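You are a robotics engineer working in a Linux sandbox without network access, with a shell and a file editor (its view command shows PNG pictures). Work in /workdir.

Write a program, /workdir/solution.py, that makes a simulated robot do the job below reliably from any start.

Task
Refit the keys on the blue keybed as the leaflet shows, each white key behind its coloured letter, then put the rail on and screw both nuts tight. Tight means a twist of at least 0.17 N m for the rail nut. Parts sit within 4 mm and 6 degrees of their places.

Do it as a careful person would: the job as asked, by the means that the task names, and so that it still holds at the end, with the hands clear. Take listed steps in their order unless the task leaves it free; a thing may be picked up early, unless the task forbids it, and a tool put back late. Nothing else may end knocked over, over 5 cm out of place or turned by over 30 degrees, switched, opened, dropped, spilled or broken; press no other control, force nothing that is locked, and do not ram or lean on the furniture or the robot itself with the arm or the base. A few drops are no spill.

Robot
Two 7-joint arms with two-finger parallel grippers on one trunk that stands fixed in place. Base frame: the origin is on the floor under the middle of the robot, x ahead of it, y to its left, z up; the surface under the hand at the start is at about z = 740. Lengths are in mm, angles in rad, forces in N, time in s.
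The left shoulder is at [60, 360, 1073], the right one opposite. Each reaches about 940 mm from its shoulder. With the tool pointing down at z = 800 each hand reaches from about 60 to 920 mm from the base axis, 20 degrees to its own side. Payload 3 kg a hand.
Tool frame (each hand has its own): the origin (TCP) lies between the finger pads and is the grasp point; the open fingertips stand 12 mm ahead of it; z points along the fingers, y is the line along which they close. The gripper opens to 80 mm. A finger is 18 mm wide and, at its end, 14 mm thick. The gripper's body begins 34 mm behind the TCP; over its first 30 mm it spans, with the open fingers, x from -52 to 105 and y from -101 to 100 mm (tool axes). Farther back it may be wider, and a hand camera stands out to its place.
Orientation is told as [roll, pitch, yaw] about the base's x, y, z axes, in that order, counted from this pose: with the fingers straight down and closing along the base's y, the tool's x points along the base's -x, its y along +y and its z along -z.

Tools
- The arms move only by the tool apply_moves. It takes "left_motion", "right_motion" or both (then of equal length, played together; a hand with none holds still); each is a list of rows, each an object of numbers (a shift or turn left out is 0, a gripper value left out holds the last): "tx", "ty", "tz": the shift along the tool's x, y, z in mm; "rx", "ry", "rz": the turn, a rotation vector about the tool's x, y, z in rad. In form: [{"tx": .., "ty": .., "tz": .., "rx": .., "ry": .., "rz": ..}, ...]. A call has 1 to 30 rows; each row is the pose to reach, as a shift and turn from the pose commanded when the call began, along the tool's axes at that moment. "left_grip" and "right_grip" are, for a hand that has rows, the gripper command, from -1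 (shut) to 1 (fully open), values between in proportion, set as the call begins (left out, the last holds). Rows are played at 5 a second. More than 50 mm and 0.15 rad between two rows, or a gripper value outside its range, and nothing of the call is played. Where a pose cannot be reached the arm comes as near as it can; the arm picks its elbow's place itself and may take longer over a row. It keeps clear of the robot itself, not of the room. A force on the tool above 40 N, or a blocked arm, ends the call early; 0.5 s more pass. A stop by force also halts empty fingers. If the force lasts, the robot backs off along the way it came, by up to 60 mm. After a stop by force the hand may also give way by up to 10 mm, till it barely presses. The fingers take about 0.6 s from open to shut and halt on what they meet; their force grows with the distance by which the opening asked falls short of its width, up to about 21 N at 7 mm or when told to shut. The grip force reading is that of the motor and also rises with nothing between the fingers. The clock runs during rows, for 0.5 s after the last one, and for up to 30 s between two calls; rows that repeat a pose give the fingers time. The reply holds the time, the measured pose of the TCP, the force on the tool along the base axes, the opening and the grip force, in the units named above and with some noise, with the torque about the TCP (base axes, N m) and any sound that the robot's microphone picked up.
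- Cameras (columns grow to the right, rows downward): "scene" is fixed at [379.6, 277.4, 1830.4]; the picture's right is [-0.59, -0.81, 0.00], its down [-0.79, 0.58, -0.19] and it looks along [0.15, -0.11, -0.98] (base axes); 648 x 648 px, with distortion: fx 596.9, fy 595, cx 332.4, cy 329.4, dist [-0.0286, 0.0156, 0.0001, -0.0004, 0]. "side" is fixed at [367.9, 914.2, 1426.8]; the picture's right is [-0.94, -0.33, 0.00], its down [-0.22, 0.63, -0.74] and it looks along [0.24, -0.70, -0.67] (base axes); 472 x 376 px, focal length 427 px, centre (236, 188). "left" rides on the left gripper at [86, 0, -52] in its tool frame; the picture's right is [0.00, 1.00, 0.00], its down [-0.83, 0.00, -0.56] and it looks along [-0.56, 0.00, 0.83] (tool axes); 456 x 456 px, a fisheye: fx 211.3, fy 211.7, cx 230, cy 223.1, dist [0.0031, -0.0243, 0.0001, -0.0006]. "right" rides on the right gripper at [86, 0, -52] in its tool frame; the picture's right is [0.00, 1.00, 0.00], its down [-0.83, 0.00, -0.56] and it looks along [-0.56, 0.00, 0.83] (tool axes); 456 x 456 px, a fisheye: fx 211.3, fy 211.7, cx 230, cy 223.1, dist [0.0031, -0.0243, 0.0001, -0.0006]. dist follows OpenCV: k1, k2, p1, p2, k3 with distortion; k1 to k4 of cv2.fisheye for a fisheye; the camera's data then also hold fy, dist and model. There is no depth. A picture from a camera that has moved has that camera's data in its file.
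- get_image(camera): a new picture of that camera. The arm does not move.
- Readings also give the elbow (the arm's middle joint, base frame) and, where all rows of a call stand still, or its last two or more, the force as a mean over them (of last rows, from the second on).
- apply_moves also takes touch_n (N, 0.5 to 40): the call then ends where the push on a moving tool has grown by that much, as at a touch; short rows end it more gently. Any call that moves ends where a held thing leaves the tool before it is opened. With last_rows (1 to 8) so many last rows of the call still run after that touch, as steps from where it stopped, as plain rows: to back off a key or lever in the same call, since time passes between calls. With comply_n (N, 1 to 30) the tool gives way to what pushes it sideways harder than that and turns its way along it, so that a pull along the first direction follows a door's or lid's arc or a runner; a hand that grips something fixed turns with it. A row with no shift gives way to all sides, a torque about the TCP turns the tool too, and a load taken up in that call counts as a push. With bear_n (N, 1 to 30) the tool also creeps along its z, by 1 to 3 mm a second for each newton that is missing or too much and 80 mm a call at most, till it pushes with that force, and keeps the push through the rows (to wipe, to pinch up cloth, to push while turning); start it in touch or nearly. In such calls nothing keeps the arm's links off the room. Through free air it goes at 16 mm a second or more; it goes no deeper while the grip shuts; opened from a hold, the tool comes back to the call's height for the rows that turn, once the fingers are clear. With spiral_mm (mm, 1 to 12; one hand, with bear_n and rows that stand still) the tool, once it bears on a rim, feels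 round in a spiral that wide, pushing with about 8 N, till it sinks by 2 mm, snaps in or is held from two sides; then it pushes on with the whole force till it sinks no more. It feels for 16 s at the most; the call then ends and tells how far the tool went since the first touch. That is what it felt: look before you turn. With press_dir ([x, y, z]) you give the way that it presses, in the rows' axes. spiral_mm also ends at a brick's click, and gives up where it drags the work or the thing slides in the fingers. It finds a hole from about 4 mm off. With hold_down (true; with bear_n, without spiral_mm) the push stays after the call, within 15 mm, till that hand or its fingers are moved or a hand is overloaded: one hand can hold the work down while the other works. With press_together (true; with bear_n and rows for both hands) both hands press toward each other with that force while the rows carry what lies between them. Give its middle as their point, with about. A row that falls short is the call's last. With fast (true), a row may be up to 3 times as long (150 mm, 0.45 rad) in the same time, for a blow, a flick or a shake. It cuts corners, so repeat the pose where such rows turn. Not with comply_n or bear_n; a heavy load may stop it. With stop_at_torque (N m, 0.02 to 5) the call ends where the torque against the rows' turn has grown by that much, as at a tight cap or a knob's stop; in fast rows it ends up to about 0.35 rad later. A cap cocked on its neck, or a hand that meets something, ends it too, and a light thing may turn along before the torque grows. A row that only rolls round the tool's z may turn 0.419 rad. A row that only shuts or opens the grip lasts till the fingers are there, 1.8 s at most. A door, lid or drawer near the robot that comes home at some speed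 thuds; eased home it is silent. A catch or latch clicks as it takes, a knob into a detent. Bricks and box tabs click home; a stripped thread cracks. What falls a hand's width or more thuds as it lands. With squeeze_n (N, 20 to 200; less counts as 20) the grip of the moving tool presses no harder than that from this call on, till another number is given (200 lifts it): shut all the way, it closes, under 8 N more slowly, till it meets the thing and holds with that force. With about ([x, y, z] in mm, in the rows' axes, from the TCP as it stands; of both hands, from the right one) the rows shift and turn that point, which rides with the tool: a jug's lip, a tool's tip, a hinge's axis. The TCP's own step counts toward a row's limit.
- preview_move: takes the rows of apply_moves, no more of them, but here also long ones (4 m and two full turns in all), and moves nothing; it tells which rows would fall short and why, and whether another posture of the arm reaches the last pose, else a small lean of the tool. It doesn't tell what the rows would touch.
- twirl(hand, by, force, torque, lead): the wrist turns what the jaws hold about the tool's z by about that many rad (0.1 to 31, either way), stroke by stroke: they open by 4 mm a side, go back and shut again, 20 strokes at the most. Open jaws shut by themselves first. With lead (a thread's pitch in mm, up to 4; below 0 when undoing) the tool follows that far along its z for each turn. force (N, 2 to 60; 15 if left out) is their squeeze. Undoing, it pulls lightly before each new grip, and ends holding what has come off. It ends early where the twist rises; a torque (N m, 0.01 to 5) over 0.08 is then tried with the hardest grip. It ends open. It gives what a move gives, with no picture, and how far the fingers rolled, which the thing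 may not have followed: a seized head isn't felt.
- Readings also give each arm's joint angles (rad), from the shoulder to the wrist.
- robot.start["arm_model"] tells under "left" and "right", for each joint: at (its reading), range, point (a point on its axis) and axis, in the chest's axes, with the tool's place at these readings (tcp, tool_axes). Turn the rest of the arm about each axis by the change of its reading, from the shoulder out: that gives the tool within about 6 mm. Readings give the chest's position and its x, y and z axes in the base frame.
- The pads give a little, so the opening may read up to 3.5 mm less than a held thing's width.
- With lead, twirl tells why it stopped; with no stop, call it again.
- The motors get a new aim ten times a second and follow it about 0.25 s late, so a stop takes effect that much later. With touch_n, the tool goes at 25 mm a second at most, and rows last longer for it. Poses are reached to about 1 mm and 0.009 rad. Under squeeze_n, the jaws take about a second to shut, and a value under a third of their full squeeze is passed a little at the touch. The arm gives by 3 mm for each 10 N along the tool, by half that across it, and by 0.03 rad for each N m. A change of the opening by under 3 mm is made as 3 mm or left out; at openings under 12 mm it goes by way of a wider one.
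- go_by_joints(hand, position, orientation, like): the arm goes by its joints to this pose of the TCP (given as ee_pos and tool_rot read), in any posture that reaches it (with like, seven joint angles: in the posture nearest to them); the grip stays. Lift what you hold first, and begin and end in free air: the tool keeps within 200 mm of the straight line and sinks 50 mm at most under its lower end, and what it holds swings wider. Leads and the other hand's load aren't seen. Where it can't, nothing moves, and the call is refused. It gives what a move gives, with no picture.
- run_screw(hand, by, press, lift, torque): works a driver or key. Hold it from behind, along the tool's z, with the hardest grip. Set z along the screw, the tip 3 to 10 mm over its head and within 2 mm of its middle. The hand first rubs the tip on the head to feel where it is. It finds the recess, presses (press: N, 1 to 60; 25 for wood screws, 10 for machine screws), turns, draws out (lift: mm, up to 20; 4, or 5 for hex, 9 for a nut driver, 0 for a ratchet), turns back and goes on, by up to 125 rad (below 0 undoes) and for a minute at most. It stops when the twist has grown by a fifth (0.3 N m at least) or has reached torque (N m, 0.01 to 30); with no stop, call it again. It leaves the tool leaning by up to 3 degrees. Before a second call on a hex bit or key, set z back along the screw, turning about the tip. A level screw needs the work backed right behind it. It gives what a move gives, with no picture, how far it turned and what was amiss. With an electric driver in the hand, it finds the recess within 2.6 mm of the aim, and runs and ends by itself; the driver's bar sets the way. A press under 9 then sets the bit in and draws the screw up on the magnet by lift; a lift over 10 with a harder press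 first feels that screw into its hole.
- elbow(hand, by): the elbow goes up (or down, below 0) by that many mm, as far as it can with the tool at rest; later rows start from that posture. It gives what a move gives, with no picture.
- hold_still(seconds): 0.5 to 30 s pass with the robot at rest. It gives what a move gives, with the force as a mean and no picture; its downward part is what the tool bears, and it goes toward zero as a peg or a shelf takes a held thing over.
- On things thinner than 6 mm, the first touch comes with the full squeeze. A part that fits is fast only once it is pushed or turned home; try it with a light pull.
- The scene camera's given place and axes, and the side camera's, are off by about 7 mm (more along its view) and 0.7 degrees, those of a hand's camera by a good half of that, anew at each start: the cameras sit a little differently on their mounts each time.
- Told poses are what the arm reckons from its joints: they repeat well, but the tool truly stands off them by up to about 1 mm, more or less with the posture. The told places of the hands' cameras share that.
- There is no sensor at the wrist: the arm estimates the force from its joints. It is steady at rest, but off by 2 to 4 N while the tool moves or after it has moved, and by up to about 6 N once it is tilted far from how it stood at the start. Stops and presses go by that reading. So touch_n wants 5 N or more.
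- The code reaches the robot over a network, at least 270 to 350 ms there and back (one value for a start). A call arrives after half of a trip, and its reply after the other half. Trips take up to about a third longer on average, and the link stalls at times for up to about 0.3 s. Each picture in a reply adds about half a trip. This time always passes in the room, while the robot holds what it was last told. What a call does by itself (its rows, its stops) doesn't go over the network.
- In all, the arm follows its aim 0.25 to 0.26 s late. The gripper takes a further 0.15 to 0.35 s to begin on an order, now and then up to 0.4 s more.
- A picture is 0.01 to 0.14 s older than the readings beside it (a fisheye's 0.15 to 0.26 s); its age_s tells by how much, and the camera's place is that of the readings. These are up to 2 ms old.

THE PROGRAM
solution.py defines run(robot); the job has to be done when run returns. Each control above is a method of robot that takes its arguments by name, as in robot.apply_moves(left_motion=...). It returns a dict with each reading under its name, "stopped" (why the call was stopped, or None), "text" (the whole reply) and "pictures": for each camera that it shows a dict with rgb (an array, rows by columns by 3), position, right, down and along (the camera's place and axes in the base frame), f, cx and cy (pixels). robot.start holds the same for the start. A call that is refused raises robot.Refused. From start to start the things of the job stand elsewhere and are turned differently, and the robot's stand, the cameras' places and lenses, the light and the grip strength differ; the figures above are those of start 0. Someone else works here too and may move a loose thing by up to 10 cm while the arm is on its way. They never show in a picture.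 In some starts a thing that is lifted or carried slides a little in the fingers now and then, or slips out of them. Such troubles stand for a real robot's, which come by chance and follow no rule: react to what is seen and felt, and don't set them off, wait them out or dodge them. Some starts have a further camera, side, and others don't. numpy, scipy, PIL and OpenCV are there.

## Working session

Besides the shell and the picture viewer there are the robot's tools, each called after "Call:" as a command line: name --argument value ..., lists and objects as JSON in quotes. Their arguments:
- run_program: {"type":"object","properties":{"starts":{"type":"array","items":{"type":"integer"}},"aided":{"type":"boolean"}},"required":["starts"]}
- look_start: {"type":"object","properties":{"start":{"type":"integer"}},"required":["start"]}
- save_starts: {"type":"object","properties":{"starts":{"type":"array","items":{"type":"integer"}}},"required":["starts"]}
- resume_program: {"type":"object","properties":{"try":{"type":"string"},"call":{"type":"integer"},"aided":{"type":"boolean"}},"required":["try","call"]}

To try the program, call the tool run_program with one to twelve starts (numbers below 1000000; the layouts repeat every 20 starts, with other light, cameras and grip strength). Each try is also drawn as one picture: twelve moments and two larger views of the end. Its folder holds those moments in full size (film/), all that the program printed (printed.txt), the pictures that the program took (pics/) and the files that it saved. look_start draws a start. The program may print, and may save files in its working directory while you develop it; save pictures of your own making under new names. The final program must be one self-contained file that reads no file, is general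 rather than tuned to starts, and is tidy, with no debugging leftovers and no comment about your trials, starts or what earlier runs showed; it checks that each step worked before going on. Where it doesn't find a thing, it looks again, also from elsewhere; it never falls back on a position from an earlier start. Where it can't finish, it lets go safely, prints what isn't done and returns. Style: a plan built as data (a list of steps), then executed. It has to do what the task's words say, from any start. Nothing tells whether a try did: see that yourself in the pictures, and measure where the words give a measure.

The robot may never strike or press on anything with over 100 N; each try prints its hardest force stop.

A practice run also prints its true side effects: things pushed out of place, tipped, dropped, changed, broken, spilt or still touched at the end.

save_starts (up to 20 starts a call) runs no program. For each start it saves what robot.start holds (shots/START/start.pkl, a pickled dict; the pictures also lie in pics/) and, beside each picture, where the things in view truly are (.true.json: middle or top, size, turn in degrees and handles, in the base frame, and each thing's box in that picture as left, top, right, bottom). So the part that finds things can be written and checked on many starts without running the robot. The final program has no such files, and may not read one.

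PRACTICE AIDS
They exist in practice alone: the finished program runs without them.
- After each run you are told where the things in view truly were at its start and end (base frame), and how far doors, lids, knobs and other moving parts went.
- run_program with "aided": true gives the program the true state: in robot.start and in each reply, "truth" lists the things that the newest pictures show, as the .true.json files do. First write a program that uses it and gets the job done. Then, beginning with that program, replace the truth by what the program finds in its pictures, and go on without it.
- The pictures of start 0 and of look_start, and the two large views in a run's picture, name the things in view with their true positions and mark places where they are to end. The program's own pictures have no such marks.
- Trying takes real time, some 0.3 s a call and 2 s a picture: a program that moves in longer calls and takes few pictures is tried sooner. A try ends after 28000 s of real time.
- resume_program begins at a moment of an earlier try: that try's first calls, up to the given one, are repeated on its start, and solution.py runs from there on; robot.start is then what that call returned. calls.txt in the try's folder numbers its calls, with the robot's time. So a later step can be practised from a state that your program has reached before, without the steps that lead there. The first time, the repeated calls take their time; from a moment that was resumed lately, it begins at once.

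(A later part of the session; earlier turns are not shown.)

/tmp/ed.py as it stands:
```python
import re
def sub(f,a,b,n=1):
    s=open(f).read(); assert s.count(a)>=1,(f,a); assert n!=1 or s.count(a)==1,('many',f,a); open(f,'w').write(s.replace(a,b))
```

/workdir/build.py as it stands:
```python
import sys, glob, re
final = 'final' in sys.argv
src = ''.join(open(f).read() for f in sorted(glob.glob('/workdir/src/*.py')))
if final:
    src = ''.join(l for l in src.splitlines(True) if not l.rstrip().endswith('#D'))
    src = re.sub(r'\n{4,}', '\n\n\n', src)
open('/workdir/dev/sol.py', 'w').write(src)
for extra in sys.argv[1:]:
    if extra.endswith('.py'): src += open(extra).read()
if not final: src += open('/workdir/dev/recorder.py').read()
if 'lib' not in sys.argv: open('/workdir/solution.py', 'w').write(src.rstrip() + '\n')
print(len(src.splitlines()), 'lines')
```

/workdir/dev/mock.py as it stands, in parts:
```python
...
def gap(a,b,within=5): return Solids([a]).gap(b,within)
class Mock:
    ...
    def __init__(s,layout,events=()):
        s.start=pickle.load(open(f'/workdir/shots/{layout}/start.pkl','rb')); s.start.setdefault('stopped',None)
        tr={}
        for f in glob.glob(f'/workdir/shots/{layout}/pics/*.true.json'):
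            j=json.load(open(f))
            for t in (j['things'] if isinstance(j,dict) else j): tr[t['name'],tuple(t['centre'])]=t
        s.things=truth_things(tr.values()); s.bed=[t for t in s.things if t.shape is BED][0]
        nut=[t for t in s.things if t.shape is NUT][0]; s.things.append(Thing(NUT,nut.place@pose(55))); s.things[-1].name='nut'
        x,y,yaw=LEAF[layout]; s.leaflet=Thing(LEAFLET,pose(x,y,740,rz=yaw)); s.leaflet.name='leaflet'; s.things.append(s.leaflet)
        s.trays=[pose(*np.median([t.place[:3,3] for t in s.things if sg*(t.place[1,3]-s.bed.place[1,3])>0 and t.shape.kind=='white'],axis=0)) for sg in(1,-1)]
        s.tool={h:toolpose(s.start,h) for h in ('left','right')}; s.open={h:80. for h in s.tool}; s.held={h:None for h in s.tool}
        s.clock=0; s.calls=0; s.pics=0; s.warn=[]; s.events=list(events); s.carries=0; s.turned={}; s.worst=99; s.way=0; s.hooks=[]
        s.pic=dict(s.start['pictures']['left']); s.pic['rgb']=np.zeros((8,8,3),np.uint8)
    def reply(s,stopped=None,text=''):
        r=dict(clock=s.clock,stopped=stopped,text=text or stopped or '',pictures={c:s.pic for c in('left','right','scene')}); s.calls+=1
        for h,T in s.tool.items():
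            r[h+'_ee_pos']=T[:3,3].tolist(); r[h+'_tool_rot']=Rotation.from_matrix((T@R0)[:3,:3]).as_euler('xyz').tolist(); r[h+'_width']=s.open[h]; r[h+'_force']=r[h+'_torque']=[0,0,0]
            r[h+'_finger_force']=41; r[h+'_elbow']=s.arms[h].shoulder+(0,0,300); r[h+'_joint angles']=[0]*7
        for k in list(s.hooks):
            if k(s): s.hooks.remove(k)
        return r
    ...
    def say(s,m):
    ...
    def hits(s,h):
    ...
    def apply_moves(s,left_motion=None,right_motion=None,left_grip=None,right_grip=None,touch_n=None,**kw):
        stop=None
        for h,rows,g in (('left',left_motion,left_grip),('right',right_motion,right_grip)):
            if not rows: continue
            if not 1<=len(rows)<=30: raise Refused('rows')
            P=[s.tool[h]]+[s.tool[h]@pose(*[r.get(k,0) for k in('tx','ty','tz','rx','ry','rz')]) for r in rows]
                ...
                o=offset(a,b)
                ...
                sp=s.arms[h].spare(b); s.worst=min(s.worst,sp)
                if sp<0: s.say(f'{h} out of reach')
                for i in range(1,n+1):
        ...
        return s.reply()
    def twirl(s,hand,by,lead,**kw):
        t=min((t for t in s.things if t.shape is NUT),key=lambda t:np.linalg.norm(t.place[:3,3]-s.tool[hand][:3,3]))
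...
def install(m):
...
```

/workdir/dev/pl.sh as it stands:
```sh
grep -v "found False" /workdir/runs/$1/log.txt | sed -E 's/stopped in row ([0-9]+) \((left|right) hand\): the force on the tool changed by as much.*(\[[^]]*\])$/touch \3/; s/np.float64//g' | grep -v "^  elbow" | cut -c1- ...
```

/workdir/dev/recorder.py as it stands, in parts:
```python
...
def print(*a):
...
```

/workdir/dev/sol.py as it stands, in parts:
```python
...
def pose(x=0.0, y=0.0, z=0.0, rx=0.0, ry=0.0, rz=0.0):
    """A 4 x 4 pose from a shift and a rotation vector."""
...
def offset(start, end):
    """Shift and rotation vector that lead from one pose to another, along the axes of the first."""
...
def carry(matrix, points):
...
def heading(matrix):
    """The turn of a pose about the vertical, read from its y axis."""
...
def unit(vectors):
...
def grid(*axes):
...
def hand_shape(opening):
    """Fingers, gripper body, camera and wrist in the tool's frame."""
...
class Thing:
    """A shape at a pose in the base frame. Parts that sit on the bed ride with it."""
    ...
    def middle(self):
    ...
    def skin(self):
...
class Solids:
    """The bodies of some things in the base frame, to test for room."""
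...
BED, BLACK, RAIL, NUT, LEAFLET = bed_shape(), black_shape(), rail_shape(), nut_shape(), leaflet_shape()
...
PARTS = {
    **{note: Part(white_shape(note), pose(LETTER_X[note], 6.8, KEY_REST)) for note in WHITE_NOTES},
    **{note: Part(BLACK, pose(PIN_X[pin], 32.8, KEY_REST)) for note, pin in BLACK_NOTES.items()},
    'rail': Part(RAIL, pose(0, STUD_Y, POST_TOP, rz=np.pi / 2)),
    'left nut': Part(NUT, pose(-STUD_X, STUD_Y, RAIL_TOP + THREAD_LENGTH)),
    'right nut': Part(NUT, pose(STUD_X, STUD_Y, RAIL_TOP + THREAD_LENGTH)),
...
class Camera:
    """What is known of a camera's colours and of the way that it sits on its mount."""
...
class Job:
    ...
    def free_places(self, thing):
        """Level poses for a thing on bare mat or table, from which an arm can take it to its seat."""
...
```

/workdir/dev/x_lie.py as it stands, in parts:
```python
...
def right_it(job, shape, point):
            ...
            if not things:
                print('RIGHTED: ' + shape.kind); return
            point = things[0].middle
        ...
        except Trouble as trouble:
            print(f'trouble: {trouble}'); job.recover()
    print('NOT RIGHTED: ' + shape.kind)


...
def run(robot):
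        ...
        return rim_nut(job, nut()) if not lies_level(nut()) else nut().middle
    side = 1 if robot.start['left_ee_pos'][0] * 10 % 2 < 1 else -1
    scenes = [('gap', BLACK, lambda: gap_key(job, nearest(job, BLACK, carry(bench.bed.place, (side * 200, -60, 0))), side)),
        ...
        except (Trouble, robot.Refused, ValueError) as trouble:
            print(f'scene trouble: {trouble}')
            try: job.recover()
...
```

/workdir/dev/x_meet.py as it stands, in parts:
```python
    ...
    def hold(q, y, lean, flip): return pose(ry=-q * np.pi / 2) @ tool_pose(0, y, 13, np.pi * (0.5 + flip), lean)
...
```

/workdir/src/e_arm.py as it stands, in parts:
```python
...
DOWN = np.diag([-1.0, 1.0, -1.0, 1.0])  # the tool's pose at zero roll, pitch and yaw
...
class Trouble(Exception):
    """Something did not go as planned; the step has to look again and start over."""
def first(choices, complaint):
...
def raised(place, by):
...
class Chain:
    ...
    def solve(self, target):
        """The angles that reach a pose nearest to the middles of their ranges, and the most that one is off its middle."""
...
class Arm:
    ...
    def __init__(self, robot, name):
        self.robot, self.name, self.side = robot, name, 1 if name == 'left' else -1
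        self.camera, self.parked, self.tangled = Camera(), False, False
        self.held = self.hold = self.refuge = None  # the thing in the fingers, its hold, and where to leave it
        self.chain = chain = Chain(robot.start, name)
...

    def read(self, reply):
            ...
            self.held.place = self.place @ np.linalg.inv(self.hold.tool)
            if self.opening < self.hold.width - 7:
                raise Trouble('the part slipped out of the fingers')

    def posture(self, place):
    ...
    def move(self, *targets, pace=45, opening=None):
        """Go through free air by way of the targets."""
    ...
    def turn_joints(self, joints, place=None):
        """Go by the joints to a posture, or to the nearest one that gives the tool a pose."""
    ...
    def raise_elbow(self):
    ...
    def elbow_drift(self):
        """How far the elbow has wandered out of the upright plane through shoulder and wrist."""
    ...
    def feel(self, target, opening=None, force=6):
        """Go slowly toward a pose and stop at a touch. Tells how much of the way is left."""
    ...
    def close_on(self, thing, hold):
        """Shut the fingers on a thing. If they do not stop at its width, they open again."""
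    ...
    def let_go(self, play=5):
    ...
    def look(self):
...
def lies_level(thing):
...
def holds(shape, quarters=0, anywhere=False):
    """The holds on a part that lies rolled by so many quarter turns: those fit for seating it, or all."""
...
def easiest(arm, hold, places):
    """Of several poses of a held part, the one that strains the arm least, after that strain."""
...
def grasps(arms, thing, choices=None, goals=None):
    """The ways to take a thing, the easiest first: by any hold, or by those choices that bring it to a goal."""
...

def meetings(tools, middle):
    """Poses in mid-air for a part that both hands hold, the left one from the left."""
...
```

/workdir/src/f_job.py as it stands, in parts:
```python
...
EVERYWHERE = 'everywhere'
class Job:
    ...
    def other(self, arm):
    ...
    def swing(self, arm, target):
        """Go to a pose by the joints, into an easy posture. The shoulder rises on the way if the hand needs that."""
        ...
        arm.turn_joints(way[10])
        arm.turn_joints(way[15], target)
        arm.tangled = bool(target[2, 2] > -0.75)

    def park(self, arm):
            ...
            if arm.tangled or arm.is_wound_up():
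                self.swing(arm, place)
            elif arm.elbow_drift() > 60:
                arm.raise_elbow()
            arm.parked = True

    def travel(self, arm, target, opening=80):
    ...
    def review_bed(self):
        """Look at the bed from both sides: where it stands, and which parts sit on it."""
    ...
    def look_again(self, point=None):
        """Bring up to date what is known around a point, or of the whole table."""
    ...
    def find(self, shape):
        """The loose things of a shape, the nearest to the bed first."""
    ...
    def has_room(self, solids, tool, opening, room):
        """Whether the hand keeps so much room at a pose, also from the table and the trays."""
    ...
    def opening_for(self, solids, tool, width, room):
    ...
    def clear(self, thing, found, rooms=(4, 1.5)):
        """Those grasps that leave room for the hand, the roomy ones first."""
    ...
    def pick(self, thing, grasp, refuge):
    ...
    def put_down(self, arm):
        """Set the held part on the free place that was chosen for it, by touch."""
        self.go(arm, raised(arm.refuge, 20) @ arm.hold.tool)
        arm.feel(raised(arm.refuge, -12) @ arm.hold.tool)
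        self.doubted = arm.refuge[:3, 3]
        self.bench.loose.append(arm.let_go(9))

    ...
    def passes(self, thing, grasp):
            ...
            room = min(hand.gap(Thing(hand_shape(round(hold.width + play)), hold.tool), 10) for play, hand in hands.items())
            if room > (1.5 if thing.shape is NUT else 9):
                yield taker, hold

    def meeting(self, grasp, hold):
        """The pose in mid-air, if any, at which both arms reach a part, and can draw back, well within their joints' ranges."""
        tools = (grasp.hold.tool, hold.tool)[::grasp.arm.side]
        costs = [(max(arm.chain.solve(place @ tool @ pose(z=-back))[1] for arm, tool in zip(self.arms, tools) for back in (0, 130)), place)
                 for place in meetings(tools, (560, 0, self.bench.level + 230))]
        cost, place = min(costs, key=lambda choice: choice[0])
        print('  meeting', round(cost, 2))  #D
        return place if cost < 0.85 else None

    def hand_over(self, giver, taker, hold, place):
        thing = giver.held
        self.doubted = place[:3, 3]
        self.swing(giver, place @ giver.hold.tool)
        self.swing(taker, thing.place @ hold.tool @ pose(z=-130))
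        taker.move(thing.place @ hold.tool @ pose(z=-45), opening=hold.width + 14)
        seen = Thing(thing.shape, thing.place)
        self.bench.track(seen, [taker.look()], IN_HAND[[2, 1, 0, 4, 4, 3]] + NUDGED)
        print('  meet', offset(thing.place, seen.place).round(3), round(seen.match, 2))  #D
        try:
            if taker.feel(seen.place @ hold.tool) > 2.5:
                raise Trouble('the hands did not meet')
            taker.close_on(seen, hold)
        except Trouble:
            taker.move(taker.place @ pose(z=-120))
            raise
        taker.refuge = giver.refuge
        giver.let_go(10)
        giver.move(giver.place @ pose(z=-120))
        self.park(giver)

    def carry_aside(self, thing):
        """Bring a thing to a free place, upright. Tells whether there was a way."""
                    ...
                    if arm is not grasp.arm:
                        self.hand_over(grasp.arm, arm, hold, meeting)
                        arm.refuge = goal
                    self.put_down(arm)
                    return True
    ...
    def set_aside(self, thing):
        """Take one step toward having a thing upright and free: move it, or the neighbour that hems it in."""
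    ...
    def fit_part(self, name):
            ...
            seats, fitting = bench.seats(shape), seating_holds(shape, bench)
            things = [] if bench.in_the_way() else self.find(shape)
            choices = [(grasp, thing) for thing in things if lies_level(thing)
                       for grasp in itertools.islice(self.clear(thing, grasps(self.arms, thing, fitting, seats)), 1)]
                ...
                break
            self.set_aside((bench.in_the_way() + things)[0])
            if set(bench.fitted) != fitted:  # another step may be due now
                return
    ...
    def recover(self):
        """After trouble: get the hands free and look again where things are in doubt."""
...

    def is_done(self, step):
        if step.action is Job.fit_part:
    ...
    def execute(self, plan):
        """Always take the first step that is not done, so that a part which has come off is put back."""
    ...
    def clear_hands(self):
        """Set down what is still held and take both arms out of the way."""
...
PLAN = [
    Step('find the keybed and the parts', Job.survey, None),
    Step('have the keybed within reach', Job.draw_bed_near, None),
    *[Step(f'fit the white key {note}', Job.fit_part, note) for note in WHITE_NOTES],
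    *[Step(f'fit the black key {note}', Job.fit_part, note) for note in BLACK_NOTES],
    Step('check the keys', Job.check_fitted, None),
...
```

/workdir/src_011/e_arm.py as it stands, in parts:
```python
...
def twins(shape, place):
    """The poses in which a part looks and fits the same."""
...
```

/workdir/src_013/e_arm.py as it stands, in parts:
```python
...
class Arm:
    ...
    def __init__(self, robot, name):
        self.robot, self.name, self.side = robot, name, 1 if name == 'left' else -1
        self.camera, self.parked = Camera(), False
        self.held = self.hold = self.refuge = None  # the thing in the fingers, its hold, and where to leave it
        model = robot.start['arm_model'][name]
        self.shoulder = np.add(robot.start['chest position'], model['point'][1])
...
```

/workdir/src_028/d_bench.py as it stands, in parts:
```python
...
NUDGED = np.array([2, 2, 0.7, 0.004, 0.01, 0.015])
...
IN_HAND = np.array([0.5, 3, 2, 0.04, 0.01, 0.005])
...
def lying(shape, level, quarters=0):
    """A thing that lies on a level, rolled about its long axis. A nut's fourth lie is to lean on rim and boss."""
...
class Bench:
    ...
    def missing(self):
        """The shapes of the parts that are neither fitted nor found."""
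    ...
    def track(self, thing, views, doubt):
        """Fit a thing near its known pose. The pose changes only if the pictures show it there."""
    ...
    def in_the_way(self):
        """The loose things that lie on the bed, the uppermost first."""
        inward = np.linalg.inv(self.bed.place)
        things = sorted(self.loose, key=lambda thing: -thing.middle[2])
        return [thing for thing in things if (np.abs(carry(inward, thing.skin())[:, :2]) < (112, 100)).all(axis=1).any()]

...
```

```bash
cd /workdir; python3 - <<'E'
exec(open('/tmp/ed.py').read())
e='src/e_arm.py'; f='src/f_job.py'; d='src/d_bench.py'
s=open(f).read()
a=s.index("            if room > (1.5 if thing.shape is NUT else 9):"); b=s.index("    def hand_over(")
s=s[:a]+'''            if room > (1.5 if thing.shape is NUT else 9):
                yield from ((taker, hold, place) for place in self.meetings((grasp.hold.tool, hold.tool)[::giver.side])[:1])

    def meetings(self, tools):
        """The poses in mid-air, the easiest first, at which both hands have room to take a part and to draw back."""
        solids, found = self.bench.solids(), []
        for yaw, pitch in grid((0, -0.4, 0.4), np.linspace(-1.5, 1.5, 7)):
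            place = pose(520, 0, self.bench.level + 240, rz=yaw) @ pose(ry=pitch) @ both_from_above(tools)
            stands = [(arm, place @ tool @ pose(z=-back)) for arm, tool in zip(self.arms, tools) for back in (0, 130)]
            cost = max(arm.chain.solve(stand)[1] for arm, stand in stands)
            if cost < 0.85 and all(self.has_room(solids, stand, 80, 30) for _, stand in stands):
                found.append((cost + 0.06 * abs(pitch), place))
        print('  meetings', len(found), np.round(min([c for c, _ in found] + [9]), 2))  #D
        return [place for _, place in sorted(found, key=lambda choice: choice[0])]

'''+s[b:]
open(f,'w').write(s)
s=open(e).read()
a=s.index("def meetings(tools, middle):")
s=s[:a]+'''def both_from_above(tools):
    """A part's pose, about the origin, in which two hands that hold it come from above, the first one from the left."""
    across = unit(tools[1][:3, 2] - tools[0][:3, 2])
    down = tools[0][:3, 2] + tools[1][:3, 2] + 0.01 * tools[0][:3, 1]
    up = -unit(down - (down @ across) * across)
    frame = np.eye(4)
    frame[:3, :3] = np.cross(across, up), across, up
    return frame @ pose(*-(tools[0][:3, 3] + tools[1][:3, 3]) / 2)


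'''
open(e,'w').write(s)
sub(f,'''    def hand_over(self, giver, taker, hold, place):
        thing = giver.held
''','''    def hand_over(self, giver, taker, hold, place, refuge):
        thing = giver.held
''')
sub(f,'''        try:
            if taker.feel(seen.place @ hold.tool) > 2.5:
                raise Trouble('the hands did not meet')
            taker.close_on(seen, hold)
        except Trouble:
            taker.move(taker.place @ pose(z=-120))
            raise
        taker.refuge = giver.refuge
        giver.let_go(10)
        giver.move(giver.place @ pose(z=-120))
        self.park(giver)
''','''        giver.tangled = taker.tangled = True
        try:
            if taker.feel(seen.place @ hold.tool) > 2.5:
                raise Trouble('the hands did not meet')
            taker.close_on(seen, hold)
            taker.refuge = refuge
            giver.let_go(10)
        finally:
            empty = taker if giver.held else giver
            empty.move(empty.place @ pose(z=-130))
            self.park(empty)
''')
sub(f,'''                        self.hand_over(grasp.arm, arm, hold, meeting)
                        arm.refuge = goal
''','''                        self.hand_over(grasp.arm, arm, hold, meeting, goal)
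''')
sub(f,'''        arm.tangled = bool(target[2, 2] > -0.75)
''','''        arm.tangled = False
''')
sub(f,'''        self.swing(giver, place @ giver.hold.tool)
        self.swing(taker, thing.place @ hold.tool @ pose(z=-130))
        taker.move(thing.place @ hold.tool @ pose(z=-45), opening=hold.width + 14)
        seen = Thing(thing.shape, thing.place)
        self.bench.track(seen, [taker.look()], IN_HAND[[2, 1, 0, 4, 4, 3]] + NUDGED)
        print('  meet', offset(thing.place, seen.place).round(3), round(seen.match, 2))  #D
        giver.tangled = taker.tangled = True
        try:
''','''        self.swing(giver, place @ giver.hold.tool)
        self.swing(taker, thing.place @ hold.tool @ pose(z=-130))
        try:
            taker.move(thing.place @ hold.tool @ pose(z=-45), opening=hold.width + 14)
            seen = Thing(thing.shape, thing.place)
            self.bench.track(seen, [taker.look()], IN_HAND[[2, 1, 0, 4, 4, 3]] + NUDGED)
            print('  meet', offset(thing.place, seen.place).round(3), round(seen.match, 2))  #D
''')
# tangled: the arm has to leave its posture by the joints
sub(f,'''        arm.turn_joints(way[15], target)
        arm.tangled = False
''','''        arm.turn_joints(way[15], target)
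''')
sub(f,'''                self.swing(arm, place)
            elif arm.elbow_drift() > 60:
                arm.raise_elbow()
            arm.parked = True
''','''                self.swing(arm, place)
            elif arm.elbow_drift() > 60:
                arm.raise_elbow()
            arm.parked, arm.tangled = True, False
''')
sub(f,'''        """Set the held part on the free place that was chosen for it, by touch."""
''','''        """Set the held part on the free place that was chosen for it, by touch."""
        if arm.tangled:
            self.swing(arm, raised(arm.refuge, 170) @ arm.hold.tool)
            arm.tangled = False
''')
sub(e,'''        self.camera, self.parked, self.tangled = Camera(), False, False
''','''        self.camera, self.parked = Camera(), False
        self.tangled = False  # in a posture that it has to leave by the joints
''')
E
grep -n "def recover" -A16 src/f_job.py; grep -n "def clear_hands" -A10 src/f_job.py; bash dev/pl.sh 028_start247 "fit the black key C sharp 0" 170 | head -40
```

```text
596:    def recover(self):
597-        """After trouble: get the hands free and look again where things are in doubt."""
598-        doubts = [self.doubted]
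599-        for arm in self.arms:
600-            if arm.tangled:
601-                self.park(arm)
602-            if arm.held and arm.opening < arm.hold.width - 7:
603-                doubts, arm.held = [arm.held.place[:3, 3]], None
604-            elif arm.held:
605-                self.park(self.other(arm))
606-                self.put_down(arm)
607-                doubts.append(self.bench.bed.place[:3, 3])
608-        for point in doubts[-1:]:
609-            self.doubted = point
610-            if point is not None:
611-                self.look_again(None if point is EVERYWHERE else point)
612-
642:    def clear_hands(self):
643-        """Set down what is still held and take both arms out of the way."""
644-        for arm in sorted(self.arms, key=lambda arm: arm.held is not None):
645-            for action in (self.put_down,) * (arm.held is not None) + (self.park,):
646-                try:
647-                    action(arm)
648-                except (Trouble, self.robot.Refused) as trouble:
649-                    arm.held = None
650-                    print(f'clear the hands: {trouble}')
651-
652-
fit the black key C sharp 0 346
  pick right moved [-0.101 -0.205 -0.23   0.     0.     0.008] match 0.78 hold [  0.    15.   -23.5    0.     0.    -1.57] spare 106
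  between [-0.284 -0.366  0.602  0.003 -0.001 -0.005] 0.93
  grip 11.5 40.7
  held [ 0.25   1.695  0.587  0.003  0.004 -0.01 ] 0.7 bed [ 1.223 -0.903 -0.174 -0.     0.    -0.001] 0.87
  down: rise 12.0 left [-1.1  0.5 -0.1] z 802.3 F [-0.6, 0.4, 0.3]
  seated None ((0.0), 0, (0.0)) bed 0.87
fit the black key C sharp: the part is not seen to sit on its seat
fit the black key C sharp 1 384
  look again [510.245 221.781 779.196]
  review: on C sharp ((0.85), 9, (0.5))
fit the black key D sharp 0 389
  pick left moved [0.016 0.308 0.107 0.    0.    0.003] match 0.82 hold [  0.    37.   -24.25   0.09   0.09  -1.57] spare 229
  between [-0.116 -0.08  -0.339  0.001  0.002 -0.005] 0.98
  grip 11.5 40.5
  held [-0.941  1.495 -0.481  0.012 -0.007  0.003] 0.92 bed [-0.181 -0.072  0.108  0.    -0.001  0.001] 0.89
  down: rise 12.1 left [ 0.7  0.1 -0.2] z 803.6 F [-1.1, 0.9, 0.8]
  seated None ((0.0), 0, (0.0)) bed 0.87
fit the black key D sharp: the part is not seen to sit on its seat
fit the black key D sharp 1 418
  look again [537.237 224.734 779.49 ]
  review: on D sharp ((0.85), 9, (0.5))
fit the black key F sharp 0 423
  pick left moved [ 0.073 -0.086 -0.371 -0.001 -0.     0.002] match 0.92 hold [  0.    37.   -24.25   0.09   0.09  -1.57] spare 218
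  between [-0.217  0.09  -0.027  0.001 -0.004 -0.004] 0.95
  grip 11.5 41.0
  held [-0.562  1.423 -1.04   0.023 -0.006  0.009] 0.95 bed [ 0.574  0.094 -0.35  -0.    -0.     0.009] 0.87
  held [-0.1   -0.055 -0.116  0.002 -0.001 -0.008] 0.94 bed [-0.561 -0.058  0.041 -0.     0.    -0.009] 0.87
  down: rise 11.3 left [-0.5  0.1 -0.2] z 803.3 F [0.3, 0.1, -0.3]
  seated None ((0.0), 0, (0.0)) bed 0.89
fit the black key F sharp: the part is not seen to sit on its seat
fit the black key F sharp 1 453
  look again [577.997 231.431 778.463]
  review: on F sharp ((0.82), 8, (0.6))
fit the black key G sharp 0 457
  pick left moved [ 0.205 -0.618  0.295  0.001  0.    -0.001] match 0.86 hold [  0.    37.   -24.25   0.09   0.09  -1.57] spare 134
  between [-0.206 -0.227  0.671  0.001 -0.005 -0.004] 0.82
  grip 11.5 41.1
  held [-0.8    1.2    0.144  0.02  -0.006  0.001] 0.9 bed [-0.086 -0.317  0.025  0.     0.001  0.   ] 0.89
  down: rise 13.3 left [ 0.4 -0.1  0.1] z 803.2 F [-1.5, 1.3, 0.1]
```

```bash
cd /workdir; python3 - <<'E'
exec(open('/tmp/ed.py').read())
e='src/e_arm.py'; f='src/f_job.py'; d='src/d_bench.py'
s=open(f).read()
a=s.index("        doubts = [self.doubted]\n"); b=s.index("    def is_done(")
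s=s[:a]+'''        for arm in self.arms:
            if arm.has_lost():
                self.doubted, arm.held = arm.held.place[:3, 3], None
        for arm in sorted(self.arms, key=lambda arm: arm.held is not None):
            if arm.held:
                self.park(self.other(arm))
                self.put_down(arm)
                self.doubted = self.bench.bed.place[:3, 3]
            elif arm.tangled:
                self.park(arm)
        if self.doubted is not None:
            self.look_again(None if self.doubted is EVERYWHERE else self.doubted)

'''+s[b:]
open(f,'w').write(s)
sub(e,'''            if self.opening < self.hold.width - 7:
                raise Trouble('the part slipped out of the fingers')
''','''        if self.has_lost():
            raise Trouble('the part slipped out of the fingers')

    def has_lost(self):
        return self.held is not None and self.opening < self.hold.width - 7
''')
sub(d,'''        """The loose things that lie on the bed, the uppermost first."""
        inward = np.linalg.inv(self.bed.place)
        things = sorted(self.loose, key=lambda thing: -thing.middle[2])
''','''        """The loose things that lie on the bed: the uppermost first, and last the keys that these may just press down."""
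        inward, doubles = np.linalg.inv(self.bed.place), sum(map(self.doubles, PARTS), [])
        things = sorted(self.loose, key=lambda thing: (thing in doubles, -thing.middle[2]))
''')
sub(f,'''            things = [] if bench.in_the_way() else self.find(shape)
''','''            strays = bench.in_the_way()
            things = [] if strays else self.find(shape)
''')
sub(f,'''            self.set_aside((bench.in_the_way() + things)[0])
''','''            self.set_aside((strays + things)[0])
            if strays:
                self.review_bed()
''')
E
cat > dev/x_pass.py <<'E'


# ---- development only: lay parts on their sides by a hand-over, and right them again
def right_it(job, shape, point):
    bench = job.bench
    for _ in range(5):
        try:
            things = [t for t in bench.loose if t.shape is shape and not lies_level(t)]
            if shape in bench.missing():
                job.look_again(point); continue
            if not things:
                print('RIGHTED: ' + shape.kind); return
            point = things[0].middle
            job.set_aside(things[0])
        except (Trouble, job.robot.Refused) as trouble:
            print(f'trouble: {trouble}'); job.recover()
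    print('NOT RIGHTED: ' + shape.kind)


def lay_over(job, thing, quarters, rng):
    bench, shape = job.bench, thing.shape
    solids = bench.solids(but=thing)
    rest = lying(shape, thing.skin()[:, 2].min() + 0.5, quarters)
    turned = pose(rz=heading(thing.place)) @ rest.place
    place = pose(*(thing.middle - carry(turned, shape.middle)) * (1, 1, 0)) @ turned
    found = list(itertools.islice(job.clear(thing, grasps(job.arms, thing)), 120))
    for i in rng.permutation(len(found))[:25]:
        grasp = found[i]; giver, taker = grasp.arm, job.other(grasp.arm)
        hands = {play: Solids([Thing(hand_shape(round(grasp.hold.width + play)), grasp.hold.tool)]) for play in (0, 12)}
        for hold in holds(shape, quarters, True)[:150]:
            hold = hold._replace(tool=pose(rz=np.pi / 2 * (shape is NUT)) @ hold.tool)
            cost, goal = easiest(taker, hold, twins(shape, place))
            if cost == np.inf: continue
            room = min(hand.gap(Thing(hand_shape(round(hold.width + play)), hold.tool), 10) for play, hand in hands.items())
            if room > (1.5 if shape is NUT else 9) and job.opening_for(solids, goal @ hold.tool, hold.width, 3):
                for meeting in job.meetings((grasp.hold.tool, hold.tool)[::giver.side])[:1]:
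                    job.pick(thing, grasp, grasp.start)
                    job.hand_over(giver, taker, hold, meeting, goal)
                    job.put_down(taker)
                    bench.loose.pop(); job.look_again(goal[:3, 3])
                    return goal[:3, 3]
    raise Trouble('no way to lay it over')


def run(robot):
    np.set_printoptions(precision=3, suppress=True, linewidth=200)
    job = Job(robot); job.execute(PLAN[:1]); bench = job.bench
    rng = np.random.default_rng(int(abs(robot.start['left_ee_pos'][0]) * 10))
    for kind, quarters in (('white', 1), ('black', 3), ('nut', 2), ('white', 3), ('black', 1), ('white', 2)):
        things = sorted((t for t in bench.loose if t.shape.kind == kind and lies_level(t)), key=lambda t: abs(t.middle[1]) + rng.uniform(0, 80))
        job.step = kind
        print(f'SCENE {kind} {quarters}', round(max(a.reply['clock'] for a in job.arms)))
        try:
            point = lay_over(job, things[0], quarters, rng)
            right_it(job, things[0].shape, point)
        except (Trouble, robot.Refused) as trouble:
            print(f'scene trouble: {trouble}')
            try: job.recover()
            except (Trouble, robot.Refused) as trouble: print(f'recover trouble: {trouble}')
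    job.clear_hands()
E
python3 build.py dev/x_pass.py
python3 - <<'E'
exec(open('/tmp/ed.py').read())
sub('/workdir/dev/mock.py',"    def twirl(s,","""    def go_by_joints(s,hand,position,orientation,like):
        T=np.eye(4); T[:3,:3]=Rotation.from_euler('xyz',orientation).as_matrix(); T=pose(*position)@T@DOWN
        s.tool[hand]=T; s.q[hand]=(T,like); s.clock+=2
        if s.held[hand]: s.held[hand][0].place=T@s.held[hand][1]
        if s.hits(hand): s.say(f'{hand} joints {s.hits(hand)}')
        return s.reply()
    def twirl(s,""")
sub('/workdir/dev/mock.py',"r[h+'_joint angles']=[0]*7","r[h+'_joint angles']=s.q[h][1] if s.q[h][0] is T else s.arms[h].chain.solve(T)[0] if s.exact else [0]*7")
sub('/workdir/dev/mock.py',"s.hooks=[]\n","s.hooks=[]; s.q=dict(left=(0,0),right=(0,0)); s.exact=True\n")
sub('/workdir/dev/mock.py',"if sp<0: s.say","if sp<0 and b[2,2]<-.8: s.say")
E
cat > dev/m3.py <<'E'
import sys; sys.path.insert(0,'/workdir/dev')
from mock import *
src=open('/workdir/dev/x_pass.py').read()
for l in eval(sys.argv[1]):
    m=Mock(l); install(m); lines=[]; t0=time.time()
    sol.print=lambda *a:lines.append(' '.join(map(str,a)))
    J=sol.Job
    def mk(r):
        job=J(r); m.arms={a.name:a for a in job.arms}; m.job=job; return job
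    g=dict(vars(sol)); g['Job']=mk; exec(src,g); g['run'](m)
    print(l,round(time.time()-t0),m.warn[:6]); print('\n'.join(x[:150] for x in lines if x[0]!=' ' or x.split()[0] in('swing','meetings'))[:3000])
E
cd dev; timeout 500 python3 m3.py "[12]" | uniq | head -70
```

```text
2006 lines
12 45 []
find the keybed and the parts 0 0
leaflet [791.  22. 740.] -0.12 0.9
survey [560. -17. 740.] -1.588 [array([0., 0., 0., 0., 0., 0.]), array([0., 0., 0., 0., 0., 0.])] missing []
SCENE white 1 49
  meetings 4 0.78
  swing left room 30 lift -0.0
  swing right room 30 lift 0.0
  swing left room 30 lift 0.0
  swing right room 30 lift 0.0
  meetings 6 0.73
  meetings 7 0.7
  meetings 6 0.77
  meetings 0 9
  meetings 1 0.85
  meetings 0 9
  meetings 1 0.85
  meetings 6 0.74
  meetings 6 0.73
  meetings 6 0.74
  meetings 11 0.59
  meetings 9 0.6
  meetings 7 0.57
  meetings 0 9
  meetings 2 0.84
  meetings 4 0.75
  meetings 1 0.85
  swing right room 30 lift 0.0
  swing left room 30 lift -0.0
  swing right room 30 lift 0.0
  swing left room 30 lift 0.0
RIGHTED: white
SCENE black 3 170
scene trouble: no way to lay it over
SCENE nut 2 187
scene trouble: no way to lay it over
SCENE white 3 201
  meetings 10 0.48
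  swing right room 30 lift 0.0
  swing left room 30 lift 0.0
  swing right room 30 lift 0.0
  swing left room 30 lift -0.0
  meetings 10 0.47
  meetings 6 0.73
  meetings 10 0.48
  meetings 10 0.47
  meetings 6 0.74
  meetings 10 0.47
  meetings 6 0.74
  meetings 10 0.47
  meetings 6 0.74
  meetings 6 0.7
  meetings 10 0.47
  meetings 8 0.74
  meetings 6 0.7
  swing left room 30 lift 0.0
  swing right room 30 lift -0.0
  swing left room 30 lift 0.0
  swing right room 30 lift 0.0
RIGHTED: white
SCENE black 1 333
scene trouble: no way to lay it over
SCENE white 2 349
  meetings 9 0.72
  swing right room 30 lift 0.0
  swing left room 30 lift 0.0
  swing right room 30 lift 0.0
  swing left room 30 lift 0.0
  meetings 9 0.72
  meetings 21 0.64
```

```bash
cd /workdir; python3 - <<'E'
exec(open('/tmp/ed.py').read())
sub('src/f_job.py',"if cost < 0.85 and all(","if cost < 0.8 and all(")
sub('dev/x_pass.py',"        for hold in holds(shape, quarters, True)[:150]:\n","        for hold in holds(shape, quarters, True):\n            if shape is not NUT and abs(hold.tool[1, 3] - grasp.hold.tool[1, 3]) < 45 or abs(hold.cost % 14) > 12 or hold.cost > 13: continue\n")
sub('dev/x_pass.py',"    for i in rng.permutation(len(found))[:25]:","    for i in sorted(rng.permutation(len(found))[:40], key=lambda i: -abs(found[i].hold.tool[1, 3]) if shape is BLACK else 0):")
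sub('dev/x_pass.py',"grasps(job.arms, thing)), 120))","grasps(job.arms, thing)), 300 if shape is BLACK else 12 if shape is NUT else 120))")
E
python3 build.py dev/x_pass.py; cd dev;  timeout 500 python3 m3.py "[12]" | grep -v meetings | uniq | head -70; python3 - <<'E'
from sol import *
g=holds(NUT,0,True)[0]
for h in holds(NUT,2,True)[:3]:
    t=pose(rz=np.pi/2)@h.tool
    print(g.tool[:3,3],t[:3,3],[Solids([Thing(hand_shape(round(g.width+p)),g.tool)]).gap(Thing(hand_shape(round(h.width+p)),t),10) for p in(0,12)])
E
```

```text
2007 lines
12 49 []
find the keybed and the parts 0 0
leaflet [791.  22. 740.] -0.12 0.9
survey [560. -17. 740.] -1.588 [array([0., 0., 0., 0., 0., 0.]), array([0., 0., 0., 0., 0., 0.])] missing []
SCENE white 1 49
  swing left room 30 lift -0.0
  swing right room 30 lift 0.0
  swing left room 30 lift 0.0
  swing right room 30 lift 0.0
  swing left room 30 lift -0.0
  swing right room 30 lift 0.0
  swing left room 30 lift 0.0
RIGHTED: white
SCENE black 3 170
scene trouble: no way to lay it over
SCENE nut 2 187
scene trouble: no way to lay it over
SCENE white 3 201
  swing right room 30 lift 0.0
  swing left room 30 lift 0.0
  swing right room 30 lift -0.0
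  swing left room 30 lift -0.0
  swing left room 30 lift 0.0
  swing right room 30 lift 0.0
  swing left room 30 lift 0.0
  swing right room 30 lift 0.0
RIGHTED: white
SCENE black 1 332
  swing left room 30 lift -0.0
  swing right room 30 lift 0.0
  swing left room 30 lift -0.0
  swing right room 30 lift 0.0
  swing left room 30 lift 0.0
  swing right room 30 lift 0.0
  swing left room 30 lift 0.0
  swing right room 30 lift -0.0
RIGHTED: black
SCENE white 2 463
  swing right room 30 lift 0.0
  swing left room 30 lift 0.0
  swing right room 30 lift -0.0
  swing left room 30 lift -0.0
  swing left room 30 lift 0.0
  swing right room 30 lift 0.0
  swing left room 30 lift 0.0
  swing right room 30 lift -0.0
RIGHTED: white
[ 0.   0.  15.5] [-5.73847625e-32 -9.37164292e-16 -4.00000000e-01] [np.float64(3.5), np.float64(9.5)]
[ 0.   0.  15.5] [-6.42185669e-32 -1.04876879e-15 -1.31131986e+00] [np.float64(3.4999999999999982), np.float64(9.499999999999998)]
[ 0.   0.  15.5] [-6.42185669e-32 -1.04876879e-15 -1.31131986e+00] [np.float64(3.4999999999999982), np.float64(9.499999999999996)]
```

```bash
cd /workdir; python3 - <<'E'
exec(open('/tmp/ed.py').read())
sub('dev/x_pass.py','''def lay_over(job, thing, quarters, rng):
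    bench, shape = job.bench, thing.shape
    solids = bench.solids(but=thing)
    rest = lying(shape, thing.skin()[:, 2].min() + 0.5, quarters)
    turned = pose(rz=heading(thing.place)) @ rest.place
    place = pose(*(thing.middle - carry(turned, shape.middle)) * (1, 1, 0)) @ turned
''','''def lay_over(job, thing, quarters, rng):
    bases = [thing.place] * (thing.shape is not NUT and rng.random() < 0.6)
    for base in itertools.chain(bases, itertools.islice(job.free_places(thing), 0, 30, 6)):
        point = lay_at(job, thing, quarters, rng, base)
        if point is not None: return point
    raise Trouble('no way to lay it over')


def lay_at(job, thing, quarters, rng, base):
    bench, shape = job.bench, thing.shape
    solids = bench.solids(but=thing)
    rest = lying(shape, base[2, 3] + 0.5, quarters)
    turned = pose(rz=heading(base)) @ rest.place
    place = pose(*(carry(base, shape.middle) - carry(turned, shape.middle)) * (1, 1, 0)) @ turned
''')
sub('dev/x_pass.py',"                    return goal[:3, 3]\n    raise Trouble('no way to lay it over')\n","                    return goal[:3, 3]\n")
E
python3 build.py dev/x_pass.py; cd dev;  timeout 500 python3 m3.py "[11]" | grep -v meetings | grep -v "room 30" | head -70
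```

```text
2014 lines
11 75 []
find the keybed and the parts 0 0
leaflet [773. 203. 740.] -0.01 0.9
survey [604. 214. 740.] -1.536 [array([0., 0., 0., 0., 0., 0.]), array([0., 0., 0., 0., 0., 0.])] missing []
SCENE white 1 51
RIGHTED: white
SCENE black 3 187
RIGHTED: black
SCENE nut 2 313
RIGHTED: nut
SCENE white 3 449
RIGHTED: white
SCENE black 1 573
  swi/workdir/dev/sol.py:1510: UserWarning: Gimbal lock detected. Setting third angle to zero since it is not possible to uniquely determine all angles.
  self.swing(taker, thing.place @ hold.tool @ pose(z=-130))
/workdir/dev/sol.py:1045: UserWarning: Gimbal lock detected. Setting third angle to zero since it is not possible to uniquely determine all angles.
  self.read(self.robot.go_by_joints(hand=self.name, position=place[:3, 3].tolist(), orientation=turns.tolist(),
/workdir/dev/sol.py:1008: UserWarning: Gimbal lock detected. Setting third angle to zero since it is not possible to uniquely determine all angles.
  self.read(self.robot.apply_moves(**options))
/workdir/dev/sol.py:1106: UserWarning: Gimbal lock detected. Setting third angle to zero since it is not possible to uniquely determine all angles.
  picture = self.robot.get_image(camera=self.name)['pictures'][self.name]
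```

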